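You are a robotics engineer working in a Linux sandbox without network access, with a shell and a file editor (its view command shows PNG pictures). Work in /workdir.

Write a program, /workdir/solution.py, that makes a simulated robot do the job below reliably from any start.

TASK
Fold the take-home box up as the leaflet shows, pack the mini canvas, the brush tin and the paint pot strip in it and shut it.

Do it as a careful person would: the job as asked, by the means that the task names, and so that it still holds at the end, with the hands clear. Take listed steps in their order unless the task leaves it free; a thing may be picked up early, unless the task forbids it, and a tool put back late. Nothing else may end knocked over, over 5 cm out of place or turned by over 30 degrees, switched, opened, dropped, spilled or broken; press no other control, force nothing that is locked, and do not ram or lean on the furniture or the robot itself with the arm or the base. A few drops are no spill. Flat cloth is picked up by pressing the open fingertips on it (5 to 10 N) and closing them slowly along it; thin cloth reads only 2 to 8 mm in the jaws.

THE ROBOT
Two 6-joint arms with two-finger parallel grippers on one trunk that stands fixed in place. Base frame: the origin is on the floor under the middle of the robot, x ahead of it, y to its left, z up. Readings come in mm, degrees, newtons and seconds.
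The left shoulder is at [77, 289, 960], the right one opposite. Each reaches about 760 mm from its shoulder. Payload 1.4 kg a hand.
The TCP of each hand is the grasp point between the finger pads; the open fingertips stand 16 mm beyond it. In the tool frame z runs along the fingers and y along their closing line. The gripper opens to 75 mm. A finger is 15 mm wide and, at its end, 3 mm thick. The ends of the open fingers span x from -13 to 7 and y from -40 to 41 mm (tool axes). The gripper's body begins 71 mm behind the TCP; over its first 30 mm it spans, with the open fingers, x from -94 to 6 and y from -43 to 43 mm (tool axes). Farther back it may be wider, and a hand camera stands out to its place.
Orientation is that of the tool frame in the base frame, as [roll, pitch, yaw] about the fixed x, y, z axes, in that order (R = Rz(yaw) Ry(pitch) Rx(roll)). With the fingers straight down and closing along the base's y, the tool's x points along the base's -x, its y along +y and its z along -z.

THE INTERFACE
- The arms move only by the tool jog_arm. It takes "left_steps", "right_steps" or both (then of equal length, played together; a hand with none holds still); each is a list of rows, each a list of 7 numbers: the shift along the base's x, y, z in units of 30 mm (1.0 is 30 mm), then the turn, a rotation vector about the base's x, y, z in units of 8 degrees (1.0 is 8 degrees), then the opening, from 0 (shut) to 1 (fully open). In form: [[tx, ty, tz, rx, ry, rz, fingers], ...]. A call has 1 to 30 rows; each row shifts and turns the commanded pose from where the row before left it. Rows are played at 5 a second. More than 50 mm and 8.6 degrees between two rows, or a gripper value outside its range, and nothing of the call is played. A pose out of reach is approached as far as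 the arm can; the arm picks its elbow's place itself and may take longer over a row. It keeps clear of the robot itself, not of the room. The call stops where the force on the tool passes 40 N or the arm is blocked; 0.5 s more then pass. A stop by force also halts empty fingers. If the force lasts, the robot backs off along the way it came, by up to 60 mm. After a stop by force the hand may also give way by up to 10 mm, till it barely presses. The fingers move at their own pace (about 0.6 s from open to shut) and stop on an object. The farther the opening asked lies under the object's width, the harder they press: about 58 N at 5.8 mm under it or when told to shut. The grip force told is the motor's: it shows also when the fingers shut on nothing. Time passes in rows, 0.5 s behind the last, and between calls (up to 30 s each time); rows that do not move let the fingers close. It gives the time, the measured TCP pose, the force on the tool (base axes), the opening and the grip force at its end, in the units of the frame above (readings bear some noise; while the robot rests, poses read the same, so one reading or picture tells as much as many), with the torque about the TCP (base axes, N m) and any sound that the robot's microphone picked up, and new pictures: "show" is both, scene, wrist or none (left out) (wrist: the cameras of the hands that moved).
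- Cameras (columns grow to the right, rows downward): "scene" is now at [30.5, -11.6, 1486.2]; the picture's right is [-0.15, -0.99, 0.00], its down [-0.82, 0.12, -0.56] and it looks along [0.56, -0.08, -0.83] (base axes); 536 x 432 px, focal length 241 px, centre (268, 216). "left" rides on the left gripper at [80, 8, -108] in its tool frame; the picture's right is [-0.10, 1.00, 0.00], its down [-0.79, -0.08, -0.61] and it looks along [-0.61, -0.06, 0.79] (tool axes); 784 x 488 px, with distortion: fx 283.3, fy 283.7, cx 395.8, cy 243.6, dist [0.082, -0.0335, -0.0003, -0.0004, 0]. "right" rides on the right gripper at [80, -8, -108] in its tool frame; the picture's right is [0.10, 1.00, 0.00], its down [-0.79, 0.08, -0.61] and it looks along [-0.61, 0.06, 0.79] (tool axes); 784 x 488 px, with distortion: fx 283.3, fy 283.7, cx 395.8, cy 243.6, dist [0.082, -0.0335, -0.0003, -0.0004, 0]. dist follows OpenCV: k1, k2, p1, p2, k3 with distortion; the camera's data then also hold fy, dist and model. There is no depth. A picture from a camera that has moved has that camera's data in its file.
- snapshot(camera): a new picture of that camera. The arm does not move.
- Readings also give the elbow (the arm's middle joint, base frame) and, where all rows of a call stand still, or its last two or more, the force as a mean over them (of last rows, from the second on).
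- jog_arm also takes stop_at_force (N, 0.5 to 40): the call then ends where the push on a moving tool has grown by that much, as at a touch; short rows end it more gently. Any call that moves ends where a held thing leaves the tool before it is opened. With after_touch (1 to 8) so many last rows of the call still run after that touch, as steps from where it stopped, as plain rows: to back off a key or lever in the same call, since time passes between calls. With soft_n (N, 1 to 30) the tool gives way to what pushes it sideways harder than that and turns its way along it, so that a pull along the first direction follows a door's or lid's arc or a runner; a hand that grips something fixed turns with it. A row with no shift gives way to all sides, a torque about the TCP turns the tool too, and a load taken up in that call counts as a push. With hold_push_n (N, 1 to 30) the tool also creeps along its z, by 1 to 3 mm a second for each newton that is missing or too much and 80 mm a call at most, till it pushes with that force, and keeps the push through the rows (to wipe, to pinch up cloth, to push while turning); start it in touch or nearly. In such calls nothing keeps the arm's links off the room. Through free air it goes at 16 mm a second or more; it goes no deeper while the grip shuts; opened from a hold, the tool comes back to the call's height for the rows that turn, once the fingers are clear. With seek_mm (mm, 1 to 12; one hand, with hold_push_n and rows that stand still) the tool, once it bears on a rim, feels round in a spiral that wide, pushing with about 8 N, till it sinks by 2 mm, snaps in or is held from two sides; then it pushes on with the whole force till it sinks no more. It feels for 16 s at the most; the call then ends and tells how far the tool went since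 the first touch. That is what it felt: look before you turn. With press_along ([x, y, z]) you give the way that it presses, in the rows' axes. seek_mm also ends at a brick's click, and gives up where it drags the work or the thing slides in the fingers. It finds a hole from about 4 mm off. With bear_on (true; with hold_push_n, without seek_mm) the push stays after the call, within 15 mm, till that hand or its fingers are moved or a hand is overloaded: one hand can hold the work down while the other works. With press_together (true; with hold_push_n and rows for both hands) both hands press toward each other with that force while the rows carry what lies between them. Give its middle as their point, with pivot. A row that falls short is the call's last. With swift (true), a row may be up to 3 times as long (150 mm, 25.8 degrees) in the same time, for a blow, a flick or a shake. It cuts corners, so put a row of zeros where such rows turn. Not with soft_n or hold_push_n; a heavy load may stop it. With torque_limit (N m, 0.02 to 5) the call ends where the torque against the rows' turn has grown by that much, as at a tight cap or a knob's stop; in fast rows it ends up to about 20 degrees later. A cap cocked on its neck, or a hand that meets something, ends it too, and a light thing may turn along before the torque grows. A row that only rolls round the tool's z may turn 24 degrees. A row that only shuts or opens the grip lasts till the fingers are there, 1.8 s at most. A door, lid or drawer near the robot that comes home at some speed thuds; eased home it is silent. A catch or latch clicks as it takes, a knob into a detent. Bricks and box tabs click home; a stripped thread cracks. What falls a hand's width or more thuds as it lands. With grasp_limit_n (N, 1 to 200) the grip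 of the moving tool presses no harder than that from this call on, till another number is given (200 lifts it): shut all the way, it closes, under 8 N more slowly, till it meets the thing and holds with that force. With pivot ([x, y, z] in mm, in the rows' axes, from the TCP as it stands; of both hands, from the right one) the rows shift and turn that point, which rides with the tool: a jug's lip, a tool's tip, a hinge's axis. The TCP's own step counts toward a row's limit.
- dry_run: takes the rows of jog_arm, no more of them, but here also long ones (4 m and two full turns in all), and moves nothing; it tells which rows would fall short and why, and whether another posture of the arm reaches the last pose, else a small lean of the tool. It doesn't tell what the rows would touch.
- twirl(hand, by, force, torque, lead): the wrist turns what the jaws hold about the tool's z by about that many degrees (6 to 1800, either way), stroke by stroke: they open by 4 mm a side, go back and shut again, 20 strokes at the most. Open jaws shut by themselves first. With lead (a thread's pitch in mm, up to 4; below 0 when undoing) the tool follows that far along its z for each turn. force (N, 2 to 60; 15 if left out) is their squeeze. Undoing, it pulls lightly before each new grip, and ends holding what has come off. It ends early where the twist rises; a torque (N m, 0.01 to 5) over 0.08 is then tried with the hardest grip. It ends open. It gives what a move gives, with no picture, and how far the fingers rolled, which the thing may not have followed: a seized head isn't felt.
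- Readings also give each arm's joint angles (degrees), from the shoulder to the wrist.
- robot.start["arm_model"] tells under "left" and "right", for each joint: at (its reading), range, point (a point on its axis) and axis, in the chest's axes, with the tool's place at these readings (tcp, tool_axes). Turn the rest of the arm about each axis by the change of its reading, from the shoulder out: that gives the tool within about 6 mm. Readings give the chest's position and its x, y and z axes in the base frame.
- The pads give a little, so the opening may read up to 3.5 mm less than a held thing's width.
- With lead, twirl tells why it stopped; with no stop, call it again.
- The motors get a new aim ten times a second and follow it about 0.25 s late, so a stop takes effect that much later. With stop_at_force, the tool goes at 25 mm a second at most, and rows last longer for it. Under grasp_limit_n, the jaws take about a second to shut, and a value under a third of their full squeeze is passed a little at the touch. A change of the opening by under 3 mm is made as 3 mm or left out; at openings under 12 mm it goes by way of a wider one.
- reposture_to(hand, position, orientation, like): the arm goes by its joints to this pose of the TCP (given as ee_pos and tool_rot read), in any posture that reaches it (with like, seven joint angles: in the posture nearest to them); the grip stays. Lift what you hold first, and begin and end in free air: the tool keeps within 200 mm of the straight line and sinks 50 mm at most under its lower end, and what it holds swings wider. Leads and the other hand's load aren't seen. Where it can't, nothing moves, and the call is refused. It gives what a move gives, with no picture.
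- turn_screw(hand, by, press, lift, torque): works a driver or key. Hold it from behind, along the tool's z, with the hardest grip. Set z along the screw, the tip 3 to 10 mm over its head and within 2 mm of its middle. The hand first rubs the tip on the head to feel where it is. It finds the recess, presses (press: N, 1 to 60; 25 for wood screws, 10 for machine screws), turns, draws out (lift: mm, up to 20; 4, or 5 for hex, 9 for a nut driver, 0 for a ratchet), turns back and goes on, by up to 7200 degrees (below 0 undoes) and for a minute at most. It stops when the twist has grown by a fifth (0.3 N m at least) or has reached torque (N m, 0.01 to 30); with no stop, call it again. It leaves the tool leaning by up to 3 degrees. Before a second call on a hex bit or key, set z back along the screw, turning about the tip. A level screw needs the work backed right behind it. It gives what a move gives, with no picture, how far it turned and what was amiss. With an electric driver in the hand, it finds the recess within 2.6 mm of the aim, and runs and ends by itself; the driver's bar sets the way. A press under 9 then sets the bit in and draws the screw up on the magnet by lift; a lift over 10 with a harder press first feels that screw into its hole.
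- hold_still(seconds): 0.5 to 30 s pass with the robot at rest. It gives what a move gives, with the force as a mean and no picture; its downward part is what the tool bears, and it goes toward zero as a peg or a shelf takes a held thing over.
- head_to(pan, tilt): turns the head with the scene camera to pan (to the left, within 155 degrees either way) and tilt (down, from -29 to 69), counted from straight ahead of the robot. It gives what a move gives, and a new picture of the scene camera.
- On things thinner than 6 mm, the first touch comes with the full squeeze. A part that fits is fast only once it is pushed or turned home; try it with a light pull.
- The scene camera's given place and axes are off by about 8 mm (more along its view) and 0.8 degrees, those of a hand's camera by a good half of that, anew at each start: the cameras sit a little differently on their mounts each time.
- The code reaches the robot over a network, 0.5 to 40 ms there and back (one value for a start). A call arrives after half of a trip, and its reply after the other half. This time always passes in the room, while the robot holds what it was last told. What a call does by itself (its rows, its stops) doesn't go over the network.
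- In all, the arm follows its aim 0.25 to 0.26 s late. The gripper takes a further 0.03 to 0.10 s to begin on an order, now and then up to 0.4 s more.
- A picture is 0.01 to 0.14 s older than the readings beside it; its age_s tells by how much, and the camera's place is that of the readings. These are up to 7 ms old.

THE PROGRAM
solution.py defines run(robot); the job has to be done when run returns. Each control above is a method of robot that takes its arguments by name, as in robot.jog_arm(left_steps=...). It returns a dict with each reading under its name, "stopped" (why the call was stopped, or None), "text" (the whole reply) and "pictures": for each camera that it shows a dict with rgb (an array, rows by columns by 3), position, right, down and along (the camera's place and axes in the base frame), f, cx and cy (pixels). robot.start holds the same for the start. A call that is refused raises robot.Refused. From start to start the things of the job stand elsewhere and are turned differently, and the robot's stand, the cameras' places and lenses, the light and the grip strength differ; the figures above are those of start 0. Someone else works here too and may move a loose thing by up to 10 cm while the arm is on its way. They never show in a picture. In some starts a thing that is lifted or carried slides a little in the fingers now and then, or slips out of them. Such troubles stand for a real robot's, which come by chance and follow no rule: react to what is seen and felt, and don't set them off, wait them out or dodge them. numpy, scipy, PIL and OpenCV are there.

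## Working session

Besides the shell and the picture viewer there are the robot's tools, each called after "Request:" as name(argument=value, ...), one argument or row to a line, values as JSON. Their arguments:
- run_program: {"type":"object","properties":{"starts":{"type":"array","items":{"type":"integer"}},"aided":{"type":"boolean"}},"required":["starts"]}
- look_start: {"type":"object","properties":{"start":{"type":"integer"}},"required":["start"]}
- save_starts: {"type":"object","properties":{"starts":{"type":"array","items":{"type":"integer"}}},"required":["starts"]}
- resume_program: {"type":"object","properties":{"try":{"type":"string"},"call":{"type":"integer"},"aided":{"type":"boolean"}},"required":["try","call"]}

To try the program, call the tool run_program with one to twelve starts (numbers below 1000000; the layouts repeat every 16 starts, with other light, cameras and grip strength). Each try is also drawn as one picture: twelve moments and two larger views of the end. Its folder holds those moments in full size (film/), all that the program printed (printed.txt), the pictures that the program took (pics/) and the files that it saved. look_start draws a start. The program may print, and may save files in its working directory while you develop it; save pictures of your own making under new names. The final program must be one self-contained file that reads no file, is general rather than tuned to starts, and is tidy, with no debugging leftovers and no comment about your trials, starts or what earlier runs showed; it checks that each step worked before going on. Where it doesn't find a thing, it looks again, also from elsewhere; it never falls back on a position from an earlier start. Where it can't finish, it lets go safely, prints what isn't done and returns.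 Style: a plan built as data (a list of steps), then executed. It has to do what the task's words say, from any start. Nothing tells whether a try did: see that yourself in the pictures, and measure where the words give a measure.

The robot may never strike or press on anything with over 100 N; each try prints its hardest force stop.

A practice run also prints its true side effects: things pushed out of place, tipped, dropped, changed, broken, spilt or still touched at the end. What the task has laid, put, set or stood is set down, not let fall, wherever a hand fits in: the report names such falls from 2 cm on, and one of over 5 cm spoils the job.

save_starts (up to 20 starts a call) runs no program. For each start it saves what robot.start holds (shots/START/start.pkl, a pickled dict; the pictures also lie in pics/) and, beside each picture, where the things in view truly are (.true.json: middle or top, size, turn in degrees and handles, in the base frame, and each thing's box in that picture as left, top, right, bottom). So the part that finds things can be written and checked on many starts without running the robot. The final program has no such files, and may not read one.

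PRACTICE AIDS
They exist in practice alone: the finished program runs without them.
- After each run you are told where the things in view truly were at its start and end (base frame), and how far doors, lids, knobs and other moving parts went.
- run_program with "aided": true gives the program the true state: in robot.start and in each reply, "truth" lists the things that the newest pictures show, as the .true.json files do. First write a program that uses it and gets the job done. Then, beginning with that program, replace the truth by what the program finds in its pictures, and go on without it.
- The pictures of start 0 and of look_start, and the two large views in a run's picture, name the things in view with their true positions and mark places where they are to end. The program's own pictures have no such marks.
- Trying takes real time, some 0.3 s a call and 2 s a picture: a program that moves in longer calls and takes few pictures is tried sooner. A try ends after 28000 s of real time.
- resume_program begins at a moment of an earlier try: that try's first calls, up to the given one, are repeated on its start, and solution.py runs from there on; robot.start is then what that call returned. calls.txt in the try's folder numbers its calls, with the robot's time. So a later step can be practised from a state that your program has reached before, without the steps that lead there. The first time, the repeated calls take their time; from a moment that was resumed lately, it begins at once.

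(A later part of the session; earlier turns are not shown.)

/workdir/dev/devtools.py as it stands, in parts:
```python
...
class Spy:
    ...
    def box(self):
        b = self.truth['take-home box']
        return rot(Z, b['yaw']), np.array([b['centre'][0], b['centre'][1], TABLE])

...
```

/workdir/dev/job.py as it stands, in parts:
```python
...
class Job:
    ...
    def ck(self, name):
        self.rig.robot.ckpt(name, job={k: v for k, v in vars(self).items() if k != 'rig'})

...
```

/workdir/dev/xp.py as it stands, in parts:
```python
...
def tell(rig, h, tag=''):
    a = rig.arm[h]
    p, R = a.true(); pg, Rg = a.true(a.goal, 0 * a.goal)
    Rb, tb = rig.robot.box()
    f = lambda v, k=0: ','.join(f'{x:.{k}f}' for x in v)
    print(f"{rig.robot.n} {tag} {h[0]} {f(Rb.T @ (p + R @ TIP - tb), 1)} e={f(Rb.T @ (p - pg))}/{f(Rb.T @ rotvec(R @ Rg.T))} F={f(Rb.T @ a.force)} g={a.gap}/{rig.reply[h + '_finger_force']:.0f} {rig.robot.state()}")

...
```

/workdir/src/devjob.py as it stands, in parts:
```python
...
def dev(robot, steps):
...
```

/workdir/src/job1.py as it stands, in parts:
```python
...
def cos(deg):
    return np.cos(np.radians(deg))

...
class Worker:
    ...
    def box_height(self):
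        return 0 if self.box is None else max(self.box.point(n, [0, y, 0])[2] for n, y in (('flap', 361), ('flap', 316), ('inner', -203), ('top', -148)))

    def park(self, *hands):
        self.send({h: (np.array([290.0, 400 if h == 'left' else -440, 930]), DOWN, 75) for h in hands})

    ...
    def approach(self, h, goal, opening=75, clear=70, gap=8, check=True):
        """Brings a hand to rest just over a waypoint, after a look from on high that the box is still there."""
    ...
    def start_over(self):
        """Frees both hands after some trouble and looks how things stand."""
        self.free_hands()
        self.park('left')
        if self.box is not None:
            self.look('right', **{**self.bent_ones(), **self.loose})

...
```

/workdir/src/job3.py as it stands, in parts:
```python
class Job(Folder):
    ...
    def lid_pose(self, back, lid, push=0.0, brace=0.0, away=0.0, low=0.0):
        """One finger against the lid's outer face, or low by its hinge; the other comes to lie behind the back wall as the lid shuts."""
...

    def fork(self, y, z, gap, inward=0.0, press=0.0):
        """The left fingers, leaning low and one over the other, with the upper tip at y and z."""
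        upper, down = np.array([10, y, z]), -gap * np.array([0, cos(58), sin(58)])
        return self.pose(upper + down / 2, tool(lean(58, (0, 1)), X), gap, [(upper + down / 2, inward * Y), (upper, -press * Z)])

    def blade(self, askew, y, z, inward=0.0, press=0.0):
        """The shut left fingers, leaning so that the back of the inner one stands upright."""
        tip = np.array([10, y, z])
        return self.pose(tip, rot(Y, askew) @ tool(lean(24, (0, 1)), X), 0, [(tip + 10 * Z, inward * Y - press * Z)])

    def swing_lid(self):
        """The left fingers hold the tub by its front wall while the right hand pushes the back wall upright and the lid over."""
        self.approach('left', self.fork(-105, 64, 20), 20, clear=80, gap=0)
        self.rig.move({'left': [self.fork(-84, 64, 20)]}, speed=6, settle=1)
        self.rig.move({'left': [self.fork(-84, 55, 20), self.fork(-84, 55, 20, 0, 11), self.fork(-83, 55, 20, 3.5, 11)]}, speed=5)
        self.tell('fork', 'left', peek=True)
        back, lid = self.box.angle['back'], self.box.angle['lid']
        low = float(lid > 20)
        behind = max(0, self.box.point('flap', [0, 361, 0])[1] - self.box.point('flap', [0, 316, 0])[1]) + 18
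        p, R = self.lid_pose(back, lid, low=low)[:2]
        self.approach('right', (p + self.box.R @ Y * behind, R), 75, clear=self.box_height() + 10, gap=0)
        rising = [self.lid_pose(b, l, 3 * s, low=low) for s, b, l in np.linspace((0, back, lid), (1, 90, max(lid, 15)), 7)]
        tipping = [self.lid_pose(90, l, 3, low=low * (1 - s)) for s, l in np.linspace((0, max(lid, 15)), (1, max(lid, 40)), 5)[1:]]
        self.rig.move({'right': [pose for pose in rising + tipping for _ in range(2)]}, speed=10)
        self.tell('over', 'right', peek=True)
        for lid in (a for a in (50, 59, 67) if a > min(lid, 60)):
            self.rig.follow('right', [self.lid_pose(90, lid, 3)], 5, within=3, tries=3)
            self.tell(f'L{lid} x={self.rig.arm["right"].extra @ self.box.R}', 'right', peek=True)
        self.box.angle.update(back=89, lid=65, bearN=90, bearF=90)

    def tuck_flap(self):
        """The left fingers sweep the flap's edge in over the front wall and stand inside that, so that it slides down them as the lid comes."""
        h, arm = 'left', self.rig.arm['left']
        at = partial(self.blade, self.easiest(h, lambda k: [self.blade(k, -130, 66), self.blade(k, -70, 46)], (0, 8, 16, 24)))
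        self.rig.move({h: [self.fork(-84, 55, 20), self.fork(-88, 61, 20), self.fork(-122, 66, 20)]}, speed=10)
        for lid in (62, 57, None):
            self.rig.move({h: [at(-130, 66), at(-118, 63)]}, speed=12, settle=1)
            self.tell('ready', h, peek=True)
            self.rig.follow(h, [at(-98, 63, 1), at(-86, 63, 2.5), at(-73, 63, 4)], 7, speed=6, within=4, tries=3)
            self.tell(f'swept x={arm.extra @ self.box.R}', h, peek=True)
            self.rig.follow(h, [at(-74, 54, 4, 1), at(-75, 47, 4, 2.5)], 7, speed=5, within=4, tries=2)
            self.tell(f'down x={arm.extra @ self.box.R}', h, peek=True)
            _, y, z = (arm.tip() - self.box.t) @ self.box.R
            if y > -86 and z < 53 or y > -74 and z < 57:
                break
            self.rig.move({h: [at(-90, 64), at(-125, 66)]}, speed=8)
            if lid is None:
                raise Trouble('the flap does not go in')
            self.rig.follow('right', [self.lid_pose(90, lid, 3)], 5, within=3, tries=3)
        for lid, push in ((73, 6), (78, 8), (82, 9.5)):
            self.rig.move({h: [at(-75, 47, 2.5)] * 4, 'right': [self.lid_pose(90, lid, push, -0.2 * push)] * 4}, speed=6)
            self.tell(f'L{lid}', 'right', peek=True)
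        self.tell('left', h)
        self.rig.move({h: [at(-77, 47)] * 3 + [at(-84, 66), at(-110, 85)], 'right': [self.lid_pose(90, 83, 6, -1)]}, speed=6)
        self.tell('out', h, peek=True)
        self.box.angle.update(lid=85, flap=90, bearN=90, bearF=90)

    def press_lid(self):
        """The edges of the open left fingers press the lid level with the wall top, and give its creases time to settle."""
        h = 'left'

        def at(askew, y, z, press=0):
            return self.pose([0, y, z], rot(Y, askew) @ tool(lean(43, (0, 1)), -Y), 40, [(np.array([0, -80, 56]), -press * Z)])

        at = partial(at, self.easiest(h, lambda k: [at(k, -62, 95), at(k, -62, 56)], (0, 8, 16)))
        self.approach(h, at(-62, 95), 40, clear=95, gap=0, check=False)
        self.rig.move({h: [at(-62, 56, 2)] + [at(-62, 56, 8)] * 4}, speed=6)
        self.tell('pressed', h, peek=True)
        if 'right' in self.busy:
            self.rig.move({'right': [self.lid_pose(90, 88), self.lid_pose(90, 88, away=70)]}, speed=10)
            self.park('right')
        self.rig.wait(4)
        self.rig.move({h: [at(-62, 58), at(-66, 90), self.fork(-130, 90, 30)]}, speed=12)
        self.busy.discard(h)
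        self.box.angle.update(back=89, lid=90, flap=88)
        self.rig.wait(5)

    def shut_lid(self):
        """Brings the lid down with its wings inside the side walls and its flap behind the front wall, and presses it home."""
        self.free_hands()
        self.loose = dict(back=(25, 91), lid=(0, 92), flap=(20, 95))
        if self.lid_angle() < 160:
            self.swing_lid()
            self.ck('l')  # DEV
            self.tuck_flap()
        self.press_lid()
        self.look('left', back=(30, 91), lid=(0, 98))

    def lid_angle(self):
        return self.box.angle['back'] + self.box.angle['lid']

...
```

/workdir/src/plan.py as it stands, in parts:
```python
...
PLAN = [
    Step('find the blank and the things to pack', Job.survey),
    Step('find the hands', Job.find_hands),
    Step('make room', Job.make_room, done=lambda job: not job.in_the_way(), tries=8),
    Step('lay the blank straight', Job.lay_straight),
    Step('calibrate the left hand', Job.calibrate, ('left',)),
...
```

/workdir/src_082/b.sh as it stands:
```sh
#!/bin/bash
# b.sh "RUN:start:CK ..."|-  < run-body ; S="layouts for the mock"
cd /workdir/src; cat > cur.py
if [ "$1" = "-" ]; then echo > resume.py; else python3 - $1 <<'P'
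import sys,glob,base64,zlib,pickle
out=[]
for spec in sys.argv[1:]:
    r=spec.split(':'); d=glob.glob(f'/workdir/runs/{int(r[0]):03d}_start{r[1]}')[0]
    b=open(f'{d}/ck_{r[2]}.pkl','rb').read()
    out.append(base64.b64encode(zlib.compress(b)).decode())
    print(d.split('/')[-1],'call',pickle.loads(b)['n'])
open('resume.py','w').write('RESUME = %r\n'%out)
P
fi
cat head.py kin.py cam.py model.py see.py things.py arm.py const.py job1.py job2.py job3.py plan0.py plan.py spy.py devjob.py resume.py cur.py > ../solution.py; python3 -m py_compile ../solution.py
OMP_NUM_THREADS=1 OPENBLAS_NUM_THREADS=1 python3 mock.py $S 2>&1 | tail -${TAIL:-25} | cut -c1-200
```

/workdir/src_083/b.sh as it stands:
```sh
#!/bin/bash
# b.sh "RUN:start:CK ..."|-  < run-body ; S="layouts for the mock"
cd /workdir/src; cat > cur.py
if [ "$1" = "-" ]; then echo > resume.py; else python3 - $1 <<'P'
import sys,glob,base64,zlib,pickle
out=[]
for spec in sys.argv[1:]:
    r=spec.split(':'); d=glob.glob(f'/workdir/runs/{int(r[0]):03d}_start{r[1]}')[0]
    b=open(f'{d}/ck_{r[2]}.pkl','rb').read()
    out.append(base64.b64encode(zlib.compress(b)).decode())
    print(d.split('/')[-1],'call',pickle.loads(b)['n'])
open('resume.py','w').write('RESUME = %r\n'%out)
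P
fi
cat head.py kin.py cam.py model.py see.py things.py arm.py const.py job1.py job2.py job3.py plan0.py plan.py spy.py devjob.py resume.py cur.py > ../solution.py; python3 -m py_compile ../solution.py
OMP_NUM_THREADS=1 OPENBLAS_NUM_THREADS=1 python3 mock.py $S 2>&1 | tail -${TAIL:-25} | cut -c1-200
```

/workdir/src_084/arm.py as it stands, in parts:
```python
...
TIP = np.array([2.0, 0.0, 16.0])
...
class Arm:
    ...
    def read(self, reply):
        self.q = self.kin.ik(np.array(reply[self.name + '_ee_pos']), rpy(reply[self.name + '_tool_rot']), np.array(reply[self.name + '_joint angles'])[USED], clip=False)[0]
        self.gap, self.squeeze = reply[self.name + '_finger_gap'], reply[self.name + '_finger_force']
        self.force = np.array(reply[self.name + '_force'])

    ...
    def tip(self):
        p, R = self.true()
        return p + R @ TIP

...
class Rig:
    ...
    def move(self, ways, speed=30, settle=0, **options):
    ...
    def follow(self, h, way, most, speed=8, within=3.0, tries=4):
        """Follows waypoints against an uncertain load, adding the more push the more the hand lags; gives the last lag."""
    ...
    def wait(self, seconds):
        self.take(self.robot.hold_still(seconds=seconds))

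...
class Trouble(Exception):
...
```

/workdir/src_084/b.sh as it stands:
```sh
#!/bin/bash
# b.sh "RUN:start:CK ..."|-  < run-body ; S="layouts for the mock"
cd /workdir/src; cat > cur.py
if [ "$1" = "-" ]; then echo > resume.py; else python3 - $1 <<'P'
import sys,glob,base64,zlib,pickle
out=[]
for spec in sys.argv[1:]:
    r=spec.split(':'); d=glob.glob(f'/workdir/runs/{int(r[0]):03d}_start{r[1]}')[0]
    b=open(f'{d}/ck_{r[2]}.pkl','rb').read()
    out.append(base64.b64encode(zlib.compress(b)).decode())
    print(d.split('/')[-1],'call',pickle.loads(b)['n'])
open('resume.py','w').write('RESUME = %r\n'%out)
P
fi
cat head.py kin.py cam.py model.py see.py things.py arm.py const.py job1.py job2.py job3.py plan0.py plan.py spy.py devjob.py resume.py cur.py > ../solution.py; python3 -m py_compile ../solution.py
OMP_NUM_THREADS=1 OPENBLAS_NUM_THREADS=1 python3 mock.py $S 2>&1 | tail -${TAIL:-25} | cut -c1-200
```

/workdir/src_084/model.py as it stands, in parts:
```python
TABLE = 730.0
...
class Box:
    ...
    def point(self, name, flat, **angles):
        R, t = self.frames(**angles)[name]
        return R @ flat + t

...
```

```bash
cd /workdir/runs; cat 087_start37/log.txt | cut -c1-260 | head -70; ls 087_start37 087_start37/pics | head -60; cat /workdir/src/spy.py
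```

```text
== swing_lid t=0
771 aim [293|78%] l -0.1,0.1,-0.4,3.7,0.2,-2.3 sideN=90 sideF=89 fearN=90 fearF=90 bearN=93 bearF=93 front=90 top=81 inner=98 back=33 flap=64 wingN=98 wingF=98 box=385,-95,731,181,0
776 fork l 11,-89,45 e=1,-0,-1/-0,-0,0 F=2,-6,14 g=21.3/5 fearF=91
779 aim [199|82%] r -0.0,0.4,-0.1,0.4,1.9,-1.6 
786 over r 3,62,102 e=3,-6,-2/-1,-1,0 F=4,-1,2 g=75.0/0 back=91 lid=41
790 L50 x=[-0.2  1.4  0.5] r 0,70,79 e=0,-0,1/0,0,0 F=-2,0,-0 g=75.0/0 lid=48
792 L59 x=[-0.2  1.6  0.8] r 1,65,70 e=1,-1,-0/1,-0,-0 F=0,2,3 g=75.0/0 lid=57
794 L67 x=[-0.2  1.5  0.8] r 0,65,63 e=0,1,-0/1,-0,-0 F=1,-0,3 g=75.0/0 lid=64 box=386,-97,731,181,0
== <function give_up at 0x7f2c7f92fce0> t=1252
805 unexplained bearN 83 top=82 inner=97 back=50 lid=34 flap=55 box=382,0,731,177,0
805 unexplained wingN 84 
805 unexplained bearF 74 
805 unexplained wingF 94 
805 poor 30 [97,103,49|31,25,75%] off=-2.6,-63.7,0.8 bearN:83/93 bearF:86/93 top:90/82 inner:90/97 back:72/50 lid:28/34 flap:31/55 wingN:101/98 wingF:70/98 
805 look [324,407,3|86,81,16%] off=-0.0,0.3,-0.2 top:90/82 inner:90/97 
== shut_lid t=1265
807 aim [293|80%] l 0.1,0.5,-0.1,0.8,1.2,0.3 
812 fork l 10,-87,45 e=0,1,-1/-0,0,-0 F=-0,-4,11 g=20.7/6 
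815 poor aim [22|25%] r -0.3,-0.1,-0.2,0.2,-0.7,0.3 lid=32
816 unexplained flap 57 
822 over r 19,121,101 e=19,49,-1/15,-1,-1 F=6,17,10 g=75.0/1 fearN=91 top=84 inner=95 back=-0 lid=71 flap=96 box=389,16,731,178,0
   ! 823 stopped in row 5 (right hand): the force on the tool passed its limit 
   ! 825 stopped in row 8 (right hand): the force on the tool passed its limit 
   ! 827 stopped in row 8 (right hand): the force on the tool passed its limit 
829 L50 x=[ -1.1 -14.3 -13.8] r 14,129,101 e=-0,1,1/0,0,0 F=1,3,6 g=75.0/0 lid=69 flap=92
   ! 830 stopped in row 7 (right hand): the force on the tool passed its limit 
   ! 832 stopped in row 8 (right hand): the force on the tool passed its limit 
   ! 834 stopped in row 7 (right hand): the force on the tool passed its limit 
836 L59 x=[ -1.  -14.7 -15.9] r 14,127,101 e=-0,0,0/-0,-0,0 F=-0,3,6 g=75.0/0 lid=70
   ! 837 stopped in row 8 (right hand): the force on the tool passed its limit 
   ! 839 stopped in row 7 (right hand): the force on the tool passed its limit 
   ! 841 stopped in row 7 (right hand): the force on the tool passed its limit 
843 L67 x=[ -1.  -14.4 -17.5] r 14,124,101 e=-0,0,0/0,0,-0 F=1,3,7 g=75.0/0 lid=72
CKPT l 843 847 ready l 9,-116,62 e=-1,2,-1/-0,0,-0 F=3,0,1 g=0.0/39 fearN=90
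855 swept x=[ 0.2 -4.3  0.7] l 8,-70,64 e=-2,3,1/-0,0,-0 F=-0,-0,2 g=0.0/39 
858 down x=[-0.1 -4.8  1.7] l 12,-75,44 e=2,-0,-3/-1,-0,-1 F=-0,-0,1 g=0.0/40 
860 L73 r 18,63,25 e=17,-0,-35/4,-3,0 F=2,2,2 g=75.0/0 lid=21 flap=106 box=361,190,732,185,1
862 L78 r 24,73,16 e=23,11,-41/7,-4,0 F=2,0,1 g=75.0/0 lid=14 flap=89 box=360,194,732,185,0
864 L82 r 23,73,17 e=22,13,-38/6,-4,1 F=3,3,6 g=75.0/0 flap=86
864 left l 11,-67,46 e=1,7,-1/2,0,-1 F=-0,-0,-0 g=0.0/39 
866 out l 8,-104,85 e=-2,6,-0/1,0,-1 F=-2,2,-2 g=0.0/39 lid=15 flap=85 box=361,199,732,185,1
873 pressed l 18,-73,29 e=18,-10,-26/-3,-4,1 F=0,-1,0 g=40.0/0 fearF=90
883 poor 30 [134,162,126|46,40,47%] off=46.5,-230.1,-2.3 top:90/85 inner:90/94 back:91/2 lid:95/22 flap:88/79 back=2 lid=22 flap=79 box=362,214,731,187,0
883 unexplained flap 89 
883 unexplained bearN 90 
883 unexplained wingN 95 
883 unexplained bearF 90 
883 poor 120 [129,214,87|41,50,37%] off=33.4,-167.9,5.9 bearN:68/93 bearF:99/93 top:90/85 inner:90/94 back:103/2 lid:96/22 flap:103/79 wingN:91/97 
887 unexplained bearF 71 
887 poor 30 [160,228,148|45,60,48%] off=23.4,-176.0,0.4 bearN:69/93 bearF:53/93 top:90/85 inner:90/94 back:77/2 lid:109/22 flap:88/79 wingF:88/98 
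887 unexplained flap 68 
887 unexplained bearF 67 
887 poor 120 [199,215,126|52,53,42%] off=24.0,-175.8,-0.6 bearN:65/93 bearF:51/93 top:90/85 inner:90/94 back:74/2 lid:109/22 flap:46/79 
890 unexplained flap 82 
890 unexplained bearN 66 
890 unexplained wingN 82 
890 unexplained bearF 67 
890 poor 30 [181,149,147|41,48,46%] off=24.0,-175.5,0.6 bearN:67/93 bearF:53/93 top:90/85 inner:90/94 back:43/2 lid:85/22 flap:17/79 wingN:82/97 
890 unexplained bearN 94 
890 unexplained wingN 81 
890 unexplained bearF 68 
890 poor 120 [179,192,141|38,51,46%] off=24.0,-175.4,-0.2 bearF:42/93 top:90/85 inner:90/94 back:42/2 lid:76/22 flap:97/79 wingN:90/97 wingF:72/98 
890 TROUBLE the box is not to be seen 
893 unexplained bearN 78 
893 unexplained wingN 103 
893 poor 30 [176,155|52,54%] off=25.3,-175.2,0.8 bearN:78/93 bearF:71/93 top:90/85 inner:90/94 back:40/2 lid:61/22 wingN:101/97 
893 unexplained bearN 78 
893 poor 120 [187,160|53,56%] off=25.7,-175.1,1.2 bearN:85/93 bearF:70/93 top:90/85 inner:90/94 back:39/2 lid:62/22 flap:88/79 wingN:105/97 
897 poor 30 [157,156,136|43,50,45%] off=23.4,-178.3,-0.7 bearN:73/93 bearF:65/93 top:90/85 inner:90/94 back:87/2 lid:84/22 flap:74/79 
897 unexplained bearN 87 
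087_start37:
calls.txt
ck_l.pkl
film
film.png
log.pkl
log.txt
looks.pkl
pics
printed.txt
solution.py

087_start37/pics:
831_scene.json
831_scene.png
833_left.json
833_left.png
838_left.json
838_left.png
841_right.json
841_right.png
848_right.json
848_right.png
852_right.json
852_right.png
854_right.json
854_right.png
856_right.json
856_right.png
863_right.json
863_right.png
866_right.json
866_right.png
867_scene.json
867_scene.png
869_left.json
869_left.png
874_left.json
874_left.png
877_right.json
877_right.png
878_scene.json
878_scene.png
884_right.json
884_right.png
891_right.json
891_right.png
898_right.json
898_right.png
905_right.json
905_right.png
909_left.json
909_left.png
917_left.json
917_left.png
920_left.json
920_left.png
922_right.json
922_right.png
924_right.json
import pickle, os, base64, zlib, traceback
np.set_printoptions(suppress=True, precision=1, linewidth=200)
NAMES = {'right side': 'sideN', 'left side': 'sideF', 'right front ear': 'fearN', 'left front ear': 'fearF', 'right back ear': 'bearN', 'left back ear': 'bearF', 'front wall': 'front', 'wall top': 'top', 'inner wall': 'inner', 'back wall': 'back', 'lid': 'lid', 'lid flap': 'flap', 'right lid wing': 'wingN', 'left lid wing': 'wingF'}
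class Spy:
    """dev only: logs every call."""
    def __init__(self, robot):
        self.robot, self.start, self.Refused = robot, robot.start, robot.Refused
        self.log, self.n, self.truth, self.rig, self.job, self.told = [], 0, {}, None, None, {}
        self.see(robot.start)
    def see(self, r):
        for t in r.get('truth', []) or []:
            self.truth[t['name'].replace('take-home box ', '')] = dict(t, n=self.n)
    def __getattr__(self, name):
        f = getattr(self.robot, name)
        def call(**kw):
            if vars(self).get('time', 0) > globals().get('CAP', 1e9): raise SystemError('time cap')
            r = f(**kw)
            self.n += 1
            self.see(r)
            self.time = r.get('time_s', self.__dict__.get('time', 0))
            extra = [l[:60] for l in r['text'].split('\n') if not l.startswith(('time_s', 'left_', 'right_', 'chest', 'head', 'left joints', 'right joints', 'truth', 'taken', 'stop'))]
            if r['stopped'] or extra: print('   !', self.n, (r['stopped'] or '')[:70], *extra)
            d = {k: v for k, v in r.items() if k != 'text'}
            d.update(n=self.n, call=name, kw=kw, pictures={c: {k: v for k, v in p.items() if k != 'rgb'} for c, p in (r.get('pictures') or {}).items()})
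            if self.rig is not None:
                d['arms'] = {h: dict(goal=a.goal.copy(), side=a.side.copy(), q_cmd=a.q_cmd.copy(), error=a.error.copy(), fix=a.fix.copy(), mount_t=a.mount_t.copy(), q=a.q.copy(), gap=a.gap, load=a.load.copy()) for h, a in self.rig.arm.items()}
            if getattr(self.job, 'box', None) is not None:
                d['box'] = (self.job.box.place.copy(), dict(self.job.box.angle))
            self.log.append(d)
            return r
        return call
    def ckpt(self, name):
        st = dict(n=self.n, clicks=self.rig.clicks, truth=self.truth, offset=self.__dict__.get('offset'), job={k: (vars(v) if k == 'box' else v) for k, v in vars(self.job).items() if k not in ('rig', 'views')}, arms={h: {k: (vars(v) if k == 'kin' else v) for k, v in vars(a).items() if k != 'backdrop'} for h, a in self.rig.arm.items()})
        pickle.dump(st, open(f'ck_{name}.pkl', 'wb'))
        print('CKPT', name, self.n, end=' ')
    def save(self):
        pickle.dump(self.log, open('log.pkl', 'wb'))
    def angles(self):
        return {v: self.truth[k]['now'] for k, v in NAMES.items() if k in self.truth}
    def state(self, full=False):
        if 'take-home box' not in self.truth: return ''
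        b = self.truth['take-home box']
        a = self.angles()
        a['box'] = np.array([*b['centre'], b['yaw'] % 360, b['tilt']], float)
        old = {} if full else self.told
        new = {k: v for k, v in a.items() if np.abs(v - old.get(k, 0)).max() > 1.2}
        old.update(new)
        return ' '.join(f"{k}={','.join(f'{x:.0f}' for x in np.atleast_1d(v))}" for k, v in new.items())

def begin(robot):
    spy = Spy(robot)
    if 'RESUME' in globals() and 'MOCK' not in globals():
        st = min((pickle.loads(zlib.decompress(base64.b64decode(r))) for r in RESUME), key=lambda st: sum(np.abs(st['arms'][h]['q'] - np.array(robot.start[h + '_joint angles'])[USED]).sum() for h in HANDS))
        rig = Rig.__new__(Rig); rig.robot, rig.reply, rig.arm, rig.clicks = spy, robot.start, {}, st.get('clicks', 0)
        for h, v in st['arms'].items():
            a = Arm.__new__(Arm); vars(a).update(v)
            k = Kin.__new__(Kin); vars(k).update(v['kin']); a.kin = k
            rig.arm[h] = a
        spy.n = st['n']; spy.truth = {**st['truth'], **spy.truth}; spy.offset = st['offset']
    else:
        rig = Rig(spy)
    spy.rig = rig
    return spy, rig, st if 'RESUME' in globals() and 'MOCK' not in globals() else None
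```

```bash
cd /workdir/runs; cat 086_start37/log.txt | cut -c1-230 | head -50
```

```text
== shut_lid t=0
771 aim [295|80%] l 0.1,0.3,-0.2,0.9,1.7,0.1 sideN=90 sideF=89 fearN=90 fearF=90 bearN=93 bearF=93 front=90 top=81 inner=98 back=33 flap=64 wingN=98 wingF=98 box=385,-95,731,181,0
778 fork l 10,-86,44 e=-0,2,-3/-0,-0,-0 F=2,-3,12 g=21.6/5 
781 aim [205|85%] r -0.1,0.2,-0.1,-0.7,0.1,-2.0 
787 over r 3,63,104 e=3,-5,-0/-1,-0,0 F=3,-0,2 g=75.0/0 back=91 lid=40
791 L50 x=[-0.   1.6  0.8] r 1,69,80 e=1,-1,1/0,0,0 F=-1,-1,1 g=75.0/0 lid=47
793 L59 x=[-0.1  1.7  1.1] r 2,66,69 e=2,0,-2/0,-1,-0 F=1,-0,3 g=75.0/0 lid=57
795 L67 x=[-0.2  1.7  1.5] r 1,65,61 e=1,1,-2/0,-0,0 F=1,0,3 g=75.0/0 lid=65
CKPT l 795 799 ready l 8,-118,63 e=-2,-0,0/0,0,0 F=1,1,1 g=0.0/36 
805 swept x=[-0.2 -1.2  2.5] l 12,-73,59 e=1,0,-4/-0,-1,0 F=0,-2,-4 g=0.0/36 flap=101
810 down x=[-0.1 -1.4 -0.4] l 6,-69,54 e=-4,6,7/1,1,0 F=0,-1,2 g=0.0/36 back=89 lid=67 flap=105 box=387,-95,731,180,0
817 ready l 10,-118,63 e=-0,0,0/-0,0,-0 F=2,-2,2 g=0.0/36 lid=58 flap=71 box=387,-91,731,180,0
823 swept x=[ 0.2 -1.8  0.2] l 11,-72,62 e=1,1,-1/1,0,-0 F=2,-4,-0 g=0.0/36 lid=56 flap=92
827 down x=[ 0.3 -2.6 -0.1] l 10,-73,48 e=-0,2,1/1,0,-0 F=1,-1,2 g=0.0/36 back=86 lid=59 flap=88
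CKPT d 827 829 L73 r -1,65,62 e=-1,3,2/1,1,0 F=3,2,4 g=75.0/0 lid=70 flap=98
831 L78 r -1,65,61 e=-1,5,3/1,0,-0 F=-0,2,7 g=75.0/0 lid=73 flap=100
833 L82 r -0,66,50 e=-1,6,-6/2,-0,0 F=2,1,9 g=75.0/0 bearN=89 bearF=89 lid=86 flap=109
833 left l 10,-77,42 e=-0,-2,-5/-0,0,-0 F=1,-1,1 g=0.0/36 
835 out l 7,-109,86 e=-3,1,1/0,0,0 F=-3,3,-1 g=0.0/35 lid=89 flap=90 box=387,-89,731,180,0
841 pressed l 8,-73,51 e=-2,-1,-3/-1,0,0 F=2,0,9 g=0.0/36 back=88 lid=94 flap=86
851 unexplained bearN 90 
851 unexplained bearF 90 
851 look [281,375,279|82,88,83%] off=-2.0,0.4,-0.2 bearN:78/90 bearF:73/90 top:90/82 inner:90/98 
END [] t=1328
real 01:26:01 - 01:29:40
```

```bash
cd /workdir/runs; tail -n +806 087_start37/calls.txt | head -40 | cut -c1-150; python3 /tmp/mont.py 087_start37 3 866_right 867_scene 869_left 874_left 877_right 878_scene 884_right; cat /tmp/mont.py
```

```text
806 1276.3 s jog_arm
807 1276.3 s snapshot
808 1278.4 s jog_arm
809 1279.7 s jog_arm
810 1281.8 s jog_arm
811 1283.4 s jog_arm
812 1283.4 s snapshot
813 1284.3 s jog_arm
814 1286.3 s jog_arm
815 1286.3 s snapshot
816 1286.4 s snapshot
817 1289.6 s jog_arm
818 1290.9 s jog_arm
819 1292.3 s jog_arm
820 1293.6 s jog_arm
821 1299.8 s jog_arm
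822 1299.8 s snapshot
823 1301.2 s jog_arm
824 1302.5 s jog_arm
825 1304.5 s jog_arm
826 1305.9 s jog_arm
827 1307.8 s jog_arm
828 1309.2 s jog_arm
829 1309.2 s snapshot
830 1311.1 s jog_arm
831 1312.5 s jog_arm
832 1314.5 s jog_arm
833 1315.8 s jog_arm
834 1317.7 s jog_arm
835 1319.0 s jog_arm
836 1319.1 s snapshot
837 1321.1 s jog_arm
838 1322.5 s jog_arm
839 1324.4 s jog_arm
840 1325.7 s jog_arm
841 1327.7 s jog_arm
842 1329.0 s jog_arm
843 1329.0 s snapshot
844 1331.0 s jog_arm
845 1334.3 s jog_arm
import sys,cv2,numpy as np
d=sys.argv[1]; cols=int(sys.argv[2]); names=sys.argv[3:]
ims=[]
for n in names:
    im=cv2.imread(f'{d}/pics/{n}.png')
    if 'scene' in n:
        im=cv2.resize(im[170:370,190:430],None,fx=2.2,fy=2.2,interpolation=cv2.INTER_CUBIC)
    im=cv2.resize(im,(640,400))
    cv2.putText(im,n,(5,20),0,0.6,(0,255,255),2); ims.append(im)
while len(ims)%cols: ims.append(0*ims[0])
cv2.imwrite('/tmp/m.png',np.vstack([np.hstack(ims[i:i+cols]) for i in range(0,len(ims),cols)]))
```

View /tmp/m.png

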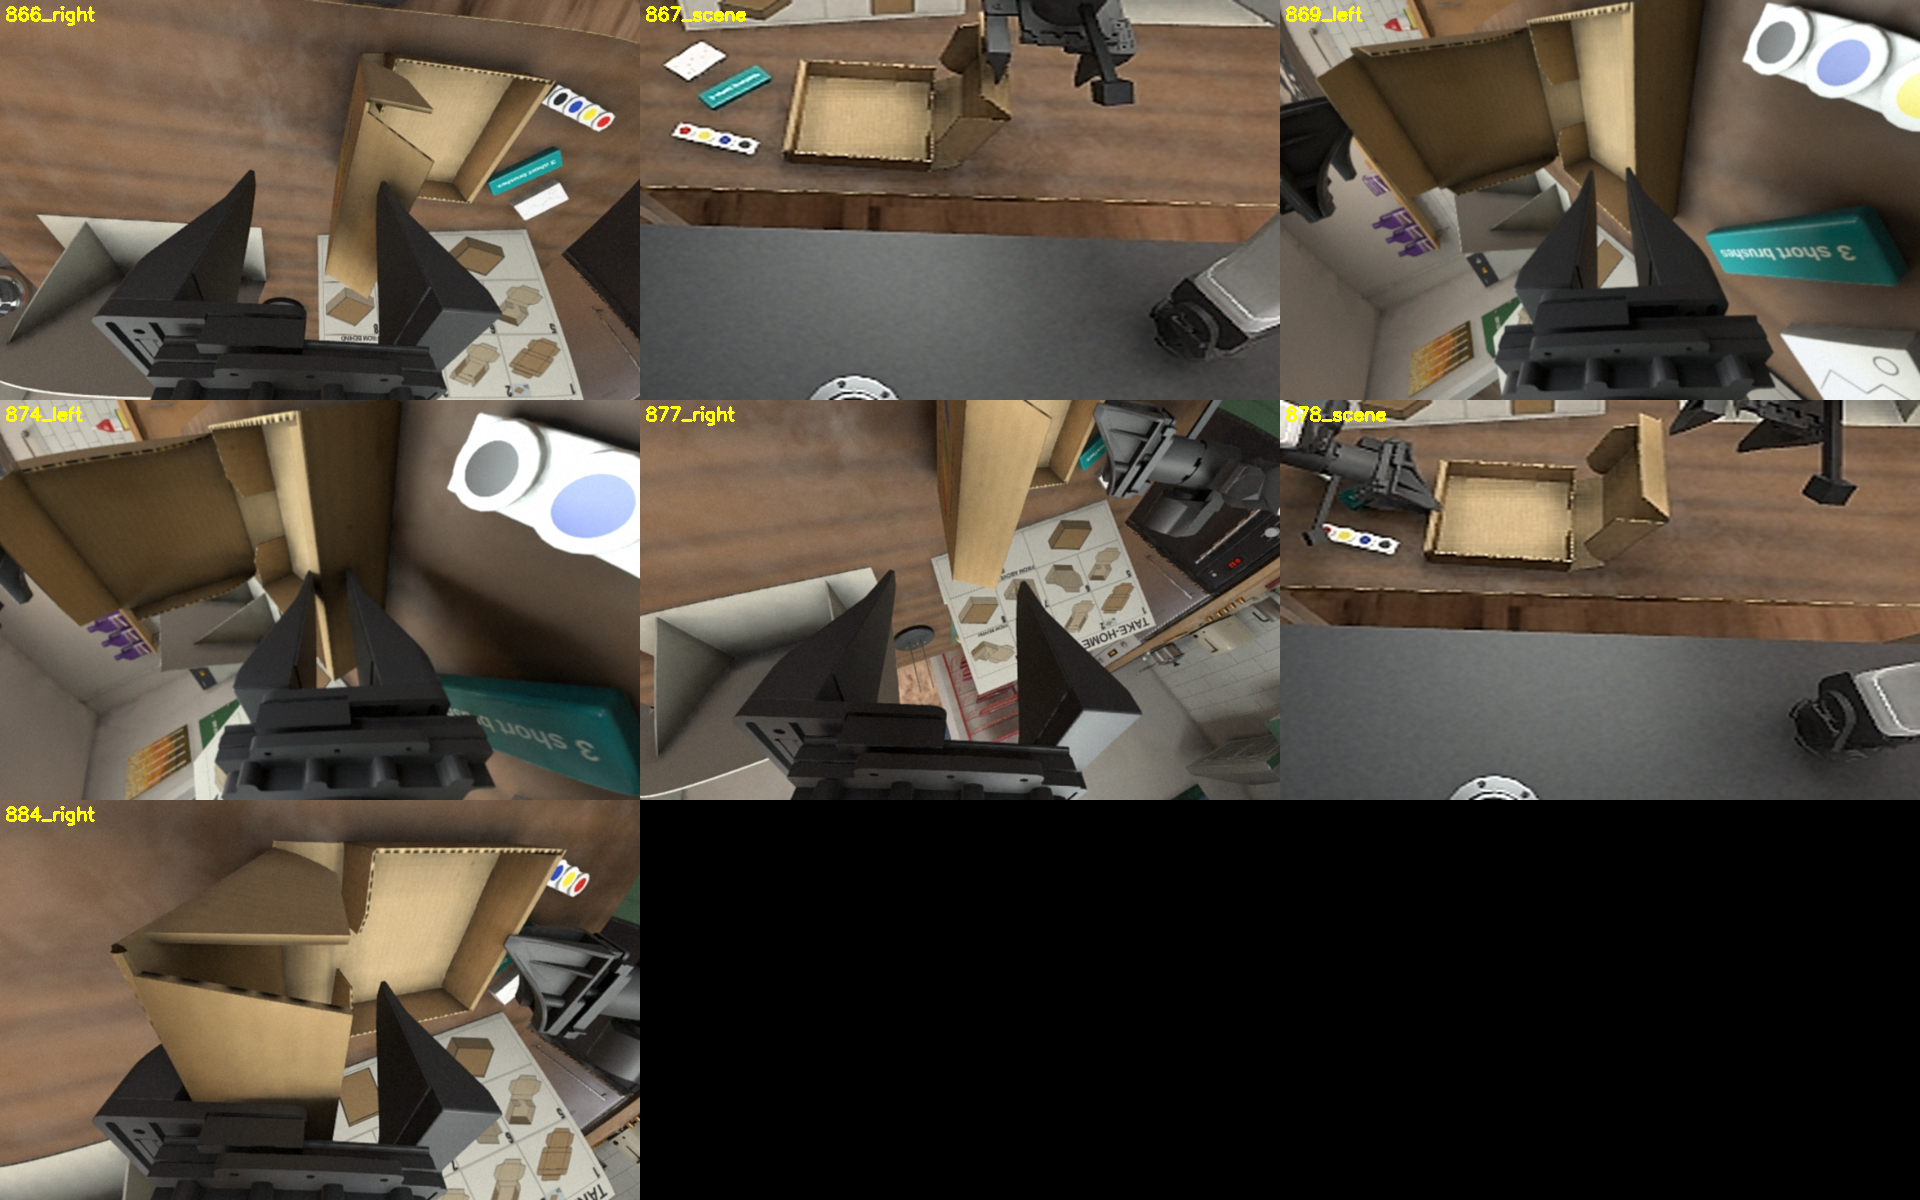

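```bash
cd /workdir/src; cp -r /workdir/src /workdir/src_087 2>/dev/null; python3 - <<'E'
import re
s=open('job3.py').read()
s=s.replace('''        behind = max(0, self.box.point('flap', [0, 361, 0])[1] - self.box.point('flap', [0, 316, 0])[1]) + 18
        p, R = self.lid_pose(back, lid, low=low)[:2]
        self.approach('right', (p + self.box.R @ Y * behind, R), 75, clear=self.box_height() + 10, gap=0)
''','''        self.approach('right', self.behind_lid(low), 75, clear=self.box_height() + 10, gap=0)
''')
s=s.replace('''            self.rig.follow('right', [self.lid_pose(90, lid, 3)], 5, within=3, tries=3)
            self.tell(f'L{lid} x={self.rig.arm["right"].extra @ self.box.R}', 'right', peek=True)
        self.box.angle.update(back=89, lid=65, bearN=90, bearF=90)
''','''            lag = self.rig.follow('right', [self.lid_pose(90, lid, 3)], 5, within=3, tries=3)
            self.tell(f'L{lid} x={self.rig.arm["right"].extra @ self.box.R}', 'right', peek=True)
            if np.linalg.norm(lag) > 16:
                raise Trouble('the lid does not come over')
        self.box.angle.update(back=89, lid=65, bearN=90, bearF=90)

    def ease_lid(self):
        """Lets the lid spring open against the retreating right hand, with the left fingers in front of the tub as a stop."""
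        if self.rig.arm['left'].opening < 10:
            self.rig.move({'left': [self.fork(-122, 66, 20), self.fork(-88, 61, 20), self.fork(-83, 55, 20, 3.5, 9)]}, speed=10)
        if 'right' in self.busy:
            self.box.angle.update(back=48, lid=33)
            way = [self.lid_pose(*angles) for angles in np.linspace((90, 55), (52, 36), 6)]
            self.rig.move({'right': way + [self.behind_lid()]}, speed=12)
            self.park('right')
''')
s=s.replace('''    def fork(self, y, z, gap''','''    def behind_lid(self, low=0.0):
        """The pose from which the right hand sets out to push the lid, clear behind all of it."""
        p, R = self.lid_pose(self.box.angle['back'], self.box.angle['lid'], low=low)[:2]
        rearmost = max(self.box.point('flap', [0, y, 0])[1] for y in (316, 361))
        front_finger = (p + R @ TIP - self.box.t) @ self.box.R @ Y - 37.5 * cos(22)
        return p + self.box.R @ Y * (max(rearmost - front_finger, 0) + 18 + 10 * low), R

    def fork(self, y, z, gap''')
s=s.replace('''        self.tell('pressed', h, peek=True)
''','''        self.tell('pressed', h, peek=True)
        height = self.rig.arm[h].tip()[2] - TABLE
''')
s=s.replace('''        self.box.angle.update(back=89, lid=90, flap=88)
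        self.rig.wait(5)
''','''        if height < 40:
            raise Trouble('the lid is not under the fingers')
        self.box.angle.update(back=89, lid=90, flap=88)
        self.rig.wait(5)
''')
s=s.replace('''            self.swing_lid()
            self.ck('l')  # DEV
            self.tuck_flap()
''','''            try:
                self.swing_lid()
                self.ck('l')  # DEV
                self.tuck_flap()
            except Trouble:
                self.ease_lid()
                raise
''')
s=s.replace("for lid in (62, 57, None):","for lid in (62, 57, 64, 59, None):")
open('job3.py','w').write(s)
E
cat > /tmp/body.py <<'E'
CAP = 1900
def give_up(job):
    job.loose = dict(back=(25, 91), lid=(0, 92), flap=(20, 95))
    job.rig.move({'left': [job.fork(-84, 55, 20), job.fork(-88, 61, 20), job.fork(-122, 66, 20), job.blade(0, -125, 66)]}, speed=10)
    job.ease_lid()
    job.tell('eased', 'left', peek=True)
    job.start_over()
def run(robot):
    dev(robot, (PLAN[:-1] if 'MOCK' in globals() else []) + [('swing_lid',), (give_up,), ('shut_lid',)])
E
cat mock.py | head -120; time S="5" V=1 TAIL=30 ./b.sh "84:37:26" < /tmp/body.py
```

```text
import os,pickle,sys,time,json,numpy as np
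os.makedirs('/tmp/mock',exist_ok=True); os.chdir('/tmp/mock')
def mock(S,verbose):
    G={'__name__':'x'}; exec(compile(open('/workdir/solution.py').read(),'solution.py','exec'),G)
    st=pickle.load(open(f'/workdir/shots/{S}/start.pkl','rb'))
    TR={}
    for cam in ('scene','left','right'): TR.update({t['name']:t for t in json.load(open(f'/workdir/shots/{S}/pics/000_{cam}.true.json'))['things']})
    T=[0.0]
    class Fake:
        start=st; Refused=Exception
        def __getattr__(self,n):
            def f(**k):
                rows=len(k.get('left_steps') or k.get('right_steps') or [])
                T[0]+=0.2*rows+0.5*(rows>0)+k.get('seconds',0)
                return dict({a:b for a,b in st.items() if a!='truth'},stopped=None,text='time_s',left_finger_force=10,right_finger_force=10)
            return f
    def take(self,reply):
        self.reply=reply
        for a in self.arm.values(): a.q=a.goal+a.flex(a.goal,a.load); a.gap=max(a.opening,2.5); a.squeeze=10
    W=G['Worker']; G['Rig'].take=take; G['Rig'].settle=lambda *a,**k: False
    NEAR={0:364,1:292,2:352,3:225,4:225,5:256,6:192,7:250,8:215,9:292,10:196,11:260,12:264,13:240,14:360,15:240}
    def survey(self):
        self.park('left','right'); b=TR['take-home box']; self.box=G['Box'](*b['centre'][:2],b['yaw']%360)
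        self.items={n:np.array([*TR[n]['centre'][:2],TR[n]['yaw']]) for n in G['ITEMS']}
        self.near=NEAR[S]; self.back=self.near+365; self.end=b['centre'][1]+600
    def look(self,*hands,**k): self.box.angle.update(self.fast()); self.watch(*[h for h in hands if h not in self.busy])
    def reg(self,h,*a,**k): self.rig.arm[h].seen=self.rig.arm[h].seen or [0]; return True
    class V: cam=type('C',(),dict(rgb=np.zeros((488,784,3),np.uint8)))
    W.survey,W.look,W.register=survey,look,reg
    W.view=lambda *a,**k: V; W.find_items=W.confirm=lambda *a,**k: None; W.holds=lambda *a: True
    W.tell=lambda self,tag,*a,**k: verbose and tag.startswith(('stroke','rolled')) and print('  ',tag)
    G['Rig'].picture=lambda *a: V.cam
    G['find_item']=lambda view,name,near,*a: np.array(near,float)
    W.lay_straight=lambda self: self.place(self.station()[0],G['WORK_Y'],self.station()[1])
    J=G['Job']
    def after(name,fn):
        f=getattr(J,name)
        def g(self,*a): f(self,*a); fn(self,*a)
        g.__name__=name; setattr(J,name,g)
    def gl(self,h,**l):
        for n in l: a=self.box.angle[n]=39 if l[n][0]<30 else 67 if l[n][0]<50 else 77; return a
    W.glance=gl
    pass

    sh=J.shove
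    def shove(self,paths,*a,**k):
        sh(self,paths,*a,**k)
        if k.get('check') is False:
            n=min(self.items,key=lambda n: np.linalg.norm(self.items[n][:2]-list(paths.values())[0][0][:2])); self.items[n][:2]=list(paths.values())[0][-1][:2]; print('   shoved',n)
    J.shove=shove
    after('tuck',lambda self,n,rest: self.box.angle.update({n:rest-(10 if self.box.angle['front']<70 else 0)}))
    after('bend_top',lambda self: self.box.angle.update(top=46))
    after('raise_front',lambda self: self.box.angle.update(front=90))
    after('bear_down',lambda self: setattr(self.rig,'clicks',2))
    G['find_tips']=G['Arm'].refit=lambda *a: None
    G['PLAN'][:]=[s._replace(action=getattr(G['Job'],{'survey':'survey'}.get(s.action.__name__,s.action.__name__))) for s in G['PLAN']]
    G['Spy'].ckpt=lambda *a,**k: None; G['Spy'].save=lambda s: None; G['Spy'].state=lambda *s: ''
    G['MOCK']=True
    BOX={'body':([-94,-43,-150],[6,43,-71]),'cam':([62,-22,-126],[98,22,-92]),'wrist':([-84,-40,-270],[-4,40,-150]),'fing':([-64,-23,-71],[7,23,-45])}
    JOB=[]; WORST={}
    init=W.__init__
    def ini(self,*a): init(self,*a); JOB.append(self)
    W.__init__=ini
    def pts(lo,hi,n=4): return np.stack(np.meshgrid(*[np.linspace(a,b,n) for a,b in zip(lo,hi)]),-1).reshape(-1,3)
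    def dist(P,lo,hi): return np.linalg.norm(np.maximum(0,np.maximum(lo-P,P-hi)),axis=1).min()
    def note(k,d):
        if d<10:
            import inspect
            f=sys._getframe(); names=[]
            while f and f.f_code.co_name!='perform':
                if f.f_code.co_filename=='solution.py': names.append(f.f_code.co_name)
                f=f.f_back
            k=k+('/'.join(names[::-1][1:4]),)
        if d<WORST.get(k,1e9): WORST[k]=d
    play=G['Rig'].play
    def pl(self,paths,**k):
        j=JOB[0]; O={}
        if j.box is None or os.environ.get('FAST'): return play(self,paths,**k)
        for name,(R,t) in j.box.world_frames().items():
            poly=np.array(G['PANELS'][name][3],float)
            P=np.concatenate([np.linspace(a,b,10) for a,b in zip(poly,np.roll(poly,-1,0))])
            O[name]=np.c_[P,np.full(len(P),1.4)]@R.T+t
        n=max(len(p) for p in paths.values())
        for i in list(range(0,n,3))+[n-1]:
            S_={}
            for h,a in self.arm.items():
                q,g=(paths[h][min(i,len(paths[h])-1)][:2]) if h in paths else (a.goal,a.opening)
                S_[h]=(*a.true(q,0*q),g)
            for h in paths:
                p,R,g=S_[h]; po,Ro,_=S_['left' if h=='right' else 'right']
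                for part,(lo,hi) in BOX.items():
                    lo,hi=np.array(lo,float),np.array(hi,float)
                    if part=='fing': lo[1]-=g/2; hi[1]+=g/2
                    Wp=pts(lo,hi)@R.T+p
                    note((h[0],part,'table'),Wp[:,2].min()-730)
                    note((h[0],part,'BACK'),np.maximum(j.back+0.3*(Wp[:,2]-730)-Wp[:,0],Wp[:,2]-1000).min()-10)
                    if Wp[:,2].min()<990:
                        for name,P in O.items(): note((h[0],part,name),dist((P-p)@R,lo,hi)+6)
                    if np.linalg.norm(p-po)<400:
                        for o,(l2,h2) in BOX.items(): note((h[0],part,'other-'+o),dist((Wp-po)@Ro,np.array(l2),np.array(h2))-15)
        return play(self,paths,**k)
    G['Rig'].play=pl
    def report(step):
        w=sorted((d,k) for k,d in WORST.items() if d<10)[:3]; WORST.clear()
        if w: print('  near:',step.what[:28],[(' '.join(k),round(d)) for d,k in w])
    G['AFTER']=report
    import io,contextlib
    t=time.time(); text=io.StringIO()
    with contextlib.redirect_stdout(text): G['run'](Fake())
    L=[l for l in text.getvalue().split('\n') if l and not l.startswith('END') and not l.startswith('==')]
    L=[l for i,l in enumerate(L) if l not in L[:i]]
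    return '\n'.join(L+[f'mock {S}: sim {T[0]:.0f}s cpu {time.time()-t:.1f}s'])
if __name__=='__main__':
    from multiprocessing import Pool
    os.environ['OMP_NUM_THREADS']='1'
    S=[int(a) for a in sys.argv[1:]] or [3]
    print('\n'.join(Pool(2).starmap(mock,[(s,bool(os.environ.get('V'))) for s in S])))
084_start37 call 769
   stroke sideF from 0: 56 55 -1 score 0
   stroke sideN from 0: 40 -55 -1 score 5
   rolled 40 d14 to 70 g57
   rolled 35 d23 to 96 g46
   rolled 35 d43 to 101 g58
  near: turn the far front ear in [('r cam other-body turn_panel/move', 5), ('r cam other-body turn_panel/approach/go', 5)]
  near: fold the front wall up and r [('l body inner iron/move', 6), ('l body inner let_go/move', 6), ('l fing inner iron/move', 6)]
   stroke flap from 0: 56 0 1 score 10
   stroke wingF from 0: 56 -25 -1 score 6
   stroke wingF from 80: 39 0 1 score 10
   stroke wingN from 0: 44 0 -1 score 5
   rolled 40 d24 to 86 g49
   rolled 40 d30 to 106 g42
   rolled 40 d38 to 106 g48
   stroke wingN from 77: 35 0 -1 score 8
  near: swing_lid [('r fing flap move', 6)]
  near: <function give_up at 0x7fe49 [('r body flap ease_lid/move', 6), ('r body lid ease_lid/move', 6), ('r body wingF ease_lid/move', 6)]
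  near: shut_lid [('r body flap swing_lid/follow', 6), ('r body flap swing_lid/move', 6), ('r body lid swing_lid/follow', 6)]
mock 5: sim 1183s cpu 33.8s
real	0m35.034s
user	0m33.595s
sys	0m0.298s
```

```bash
cd /workdir/src; sed -i "s/        if self.rig.arm\['left'\].opening < 10:/        if 'left' in self.busy and self.rig.arm['left'].opening < 10:/" job3.py; S="" TAIL=1 FAST=1 ./b.sh "84:37:26" < /tmp/body.py
```

```text
084_start37 call 769
mock 3: sim 1176s cpu 24.7s
```

Request:
resume_program(
  try="084_start37",
  call=769,
  aided=true,
)

```text
start 37: the program ran to its end; ended at 1372 s after 99 calls; force stops 0; side effects: none; picture: runs/088_start37/film.png
truly, at the start (base frame, mm): take-home box middle [397.0, -160.0, 731.0], turned -178.0 degrees; mini canvas middle [491.0, 243.0, 738.0], turned 142.0 degrees; take-home box inside top [397.0, -162.0, 733.0], turned -178.0 degrees; brush tin middle [503.0, 65.0, 738.0], turned -46.0 degrees; paint pot strip middle [343.0, 131.0, 739.0], turned -107.0 degrees; take-home box right side middle [284.0, -165.0, 731.0], turned to 0.0 degrees (shut 90.0, open 0.0); take-home box back wall middle [402.0, -278.0, 731.0], turned to -0.0 degrees (shut 90.0, open 0.0); take-home box front wall middle [392.0, -42.0, 731.0], turned to -0.0 degrees (shut 90.0, open 0.0); take-home box right back ear middle [289.0, -282.0, 731.0], turned to 0.0 degrees (shut 90.0, open 0.0); take-home box right front ear middle [280.0, -47.0, 731.0], turned to -0.0 degrees (shut 90.0, open 0.0); take-home box inner wall middle [390.0, 17.0, 731.0], turned to -0.0 degrees (shut 90.0, open 0.0); take-home box left side middle [510.0, -155.0, 731.0], turned to 0.0 degrees (shut 90.0, open 0.0); take-home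 box wall top middle [391.0, -12.0, 731.0], turned to -0.0 degrees (shut 90.0, open 0.0); take-home box left back ear middle [515.0, -273.0, 731.0], turned to 0.0 degrees (shut 90.0, open 0.0); take-home box left front ear middle [505.0, -38.0, 731.0], turned to -0.0 degrees (shut 90.0, open 0.0); take-home box lid middle [407.0, -391.0, 731.0], turned to 0.0 degrees (shut 90.0, open 0.0)
truly, at the end (base frame, mm): mini canvas middle [491.0, 243.0, 738.0], turned 142.0 degrees; brush tin middle [438.0, 180.0, 738.0], turned -47.0 degrees; paint pot strip middle [334.0, 192.0, 739.0], turned -106.0 degrees; take-home box wall top middle [385.0, -9.0, 785.0], turned to 82.4 degrees (shut 90.0, open 0.0); take-home box front wall middle [385.0, -5.0, 758.0], turned to 89.5 degrees (shut 90.0, open 0.0); take-home box inner wall middle [385.0, -12.0, 759.0], turned to 96.7 degrees (shut 90.0, open 0.0); take-home box lid flap middle [385.0, -17.0, 756.0], turned to 85.4 degrees (shut 90.0, open 0.0); take-home box right side middle [298.0, -97.0, 758.0], turned to 89.7 degrees (shut 90.0, open 0.0); take-home box lid middle [385.0, -104.0, 781.0], turned to 94.4 degrees (shut 90.0, open 0.0); take-home box right lid wing middle [306.0, -101.0, 760.0], turned to 97.2 degrees (shut 90.0, open 0.0); take-home box right back ear middle [327.0, -185.0, 758.0], turned to 89.5 degrees (shut 90.0, open 0.0); take-home box back wall middle [385.0, -190.0, 758.0], turned to 87.8 degrees (shut 90.0, open 0.0); take-home box left side middle [472.0, -97.0, 758.0], turned to 89.7 degrees (shut 90.0, open 0.0); box leaflet middle [691.0, 76.0, 863.0], turned -82.0 degrees
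truly, parts that move: take-home box right side turns from 90 (shut) to 0 (open) degrees: 0 at the start, 0 to 89.7 on the way, 89.7 at the end; take-home box back wall turns from 90 (shut) to 0 (open) degrees: -0 at the start, -0 to 90.6 on the way, 87.8 at the end; take-home box front wall turns from 90 (shut) to 0 (open) degrees: -0 at the start, -0 to 90.5 on the way, 89.5 at the end; take-home box right back ear turns from 90 (shut) to 0 (open) degrees: 0 at the start, 0 to 93 on the way, 89.5 at the end; take-home box right front ear turns from 90 (shut) to 0 (open) degrees: -0 at the start, -0 to 90 on the way, 89.6 at the end; take-home box inner wall turns from 90 (shut) to 0 (open) degrees: -0 at the start, -0 to 98 on the way, 96.7 at the end; take-home box left side turns from 90 (shut) to 0 (open) degrees: 0 at the start, 0 to 89.7 on the way, 89.7 at the end; take-home box wall top turns from 90 (shut) to 0 (open) degrees: -0 at the start, -0 to 82.4 on the way, 82.4 at the end
END [] t=1372
```

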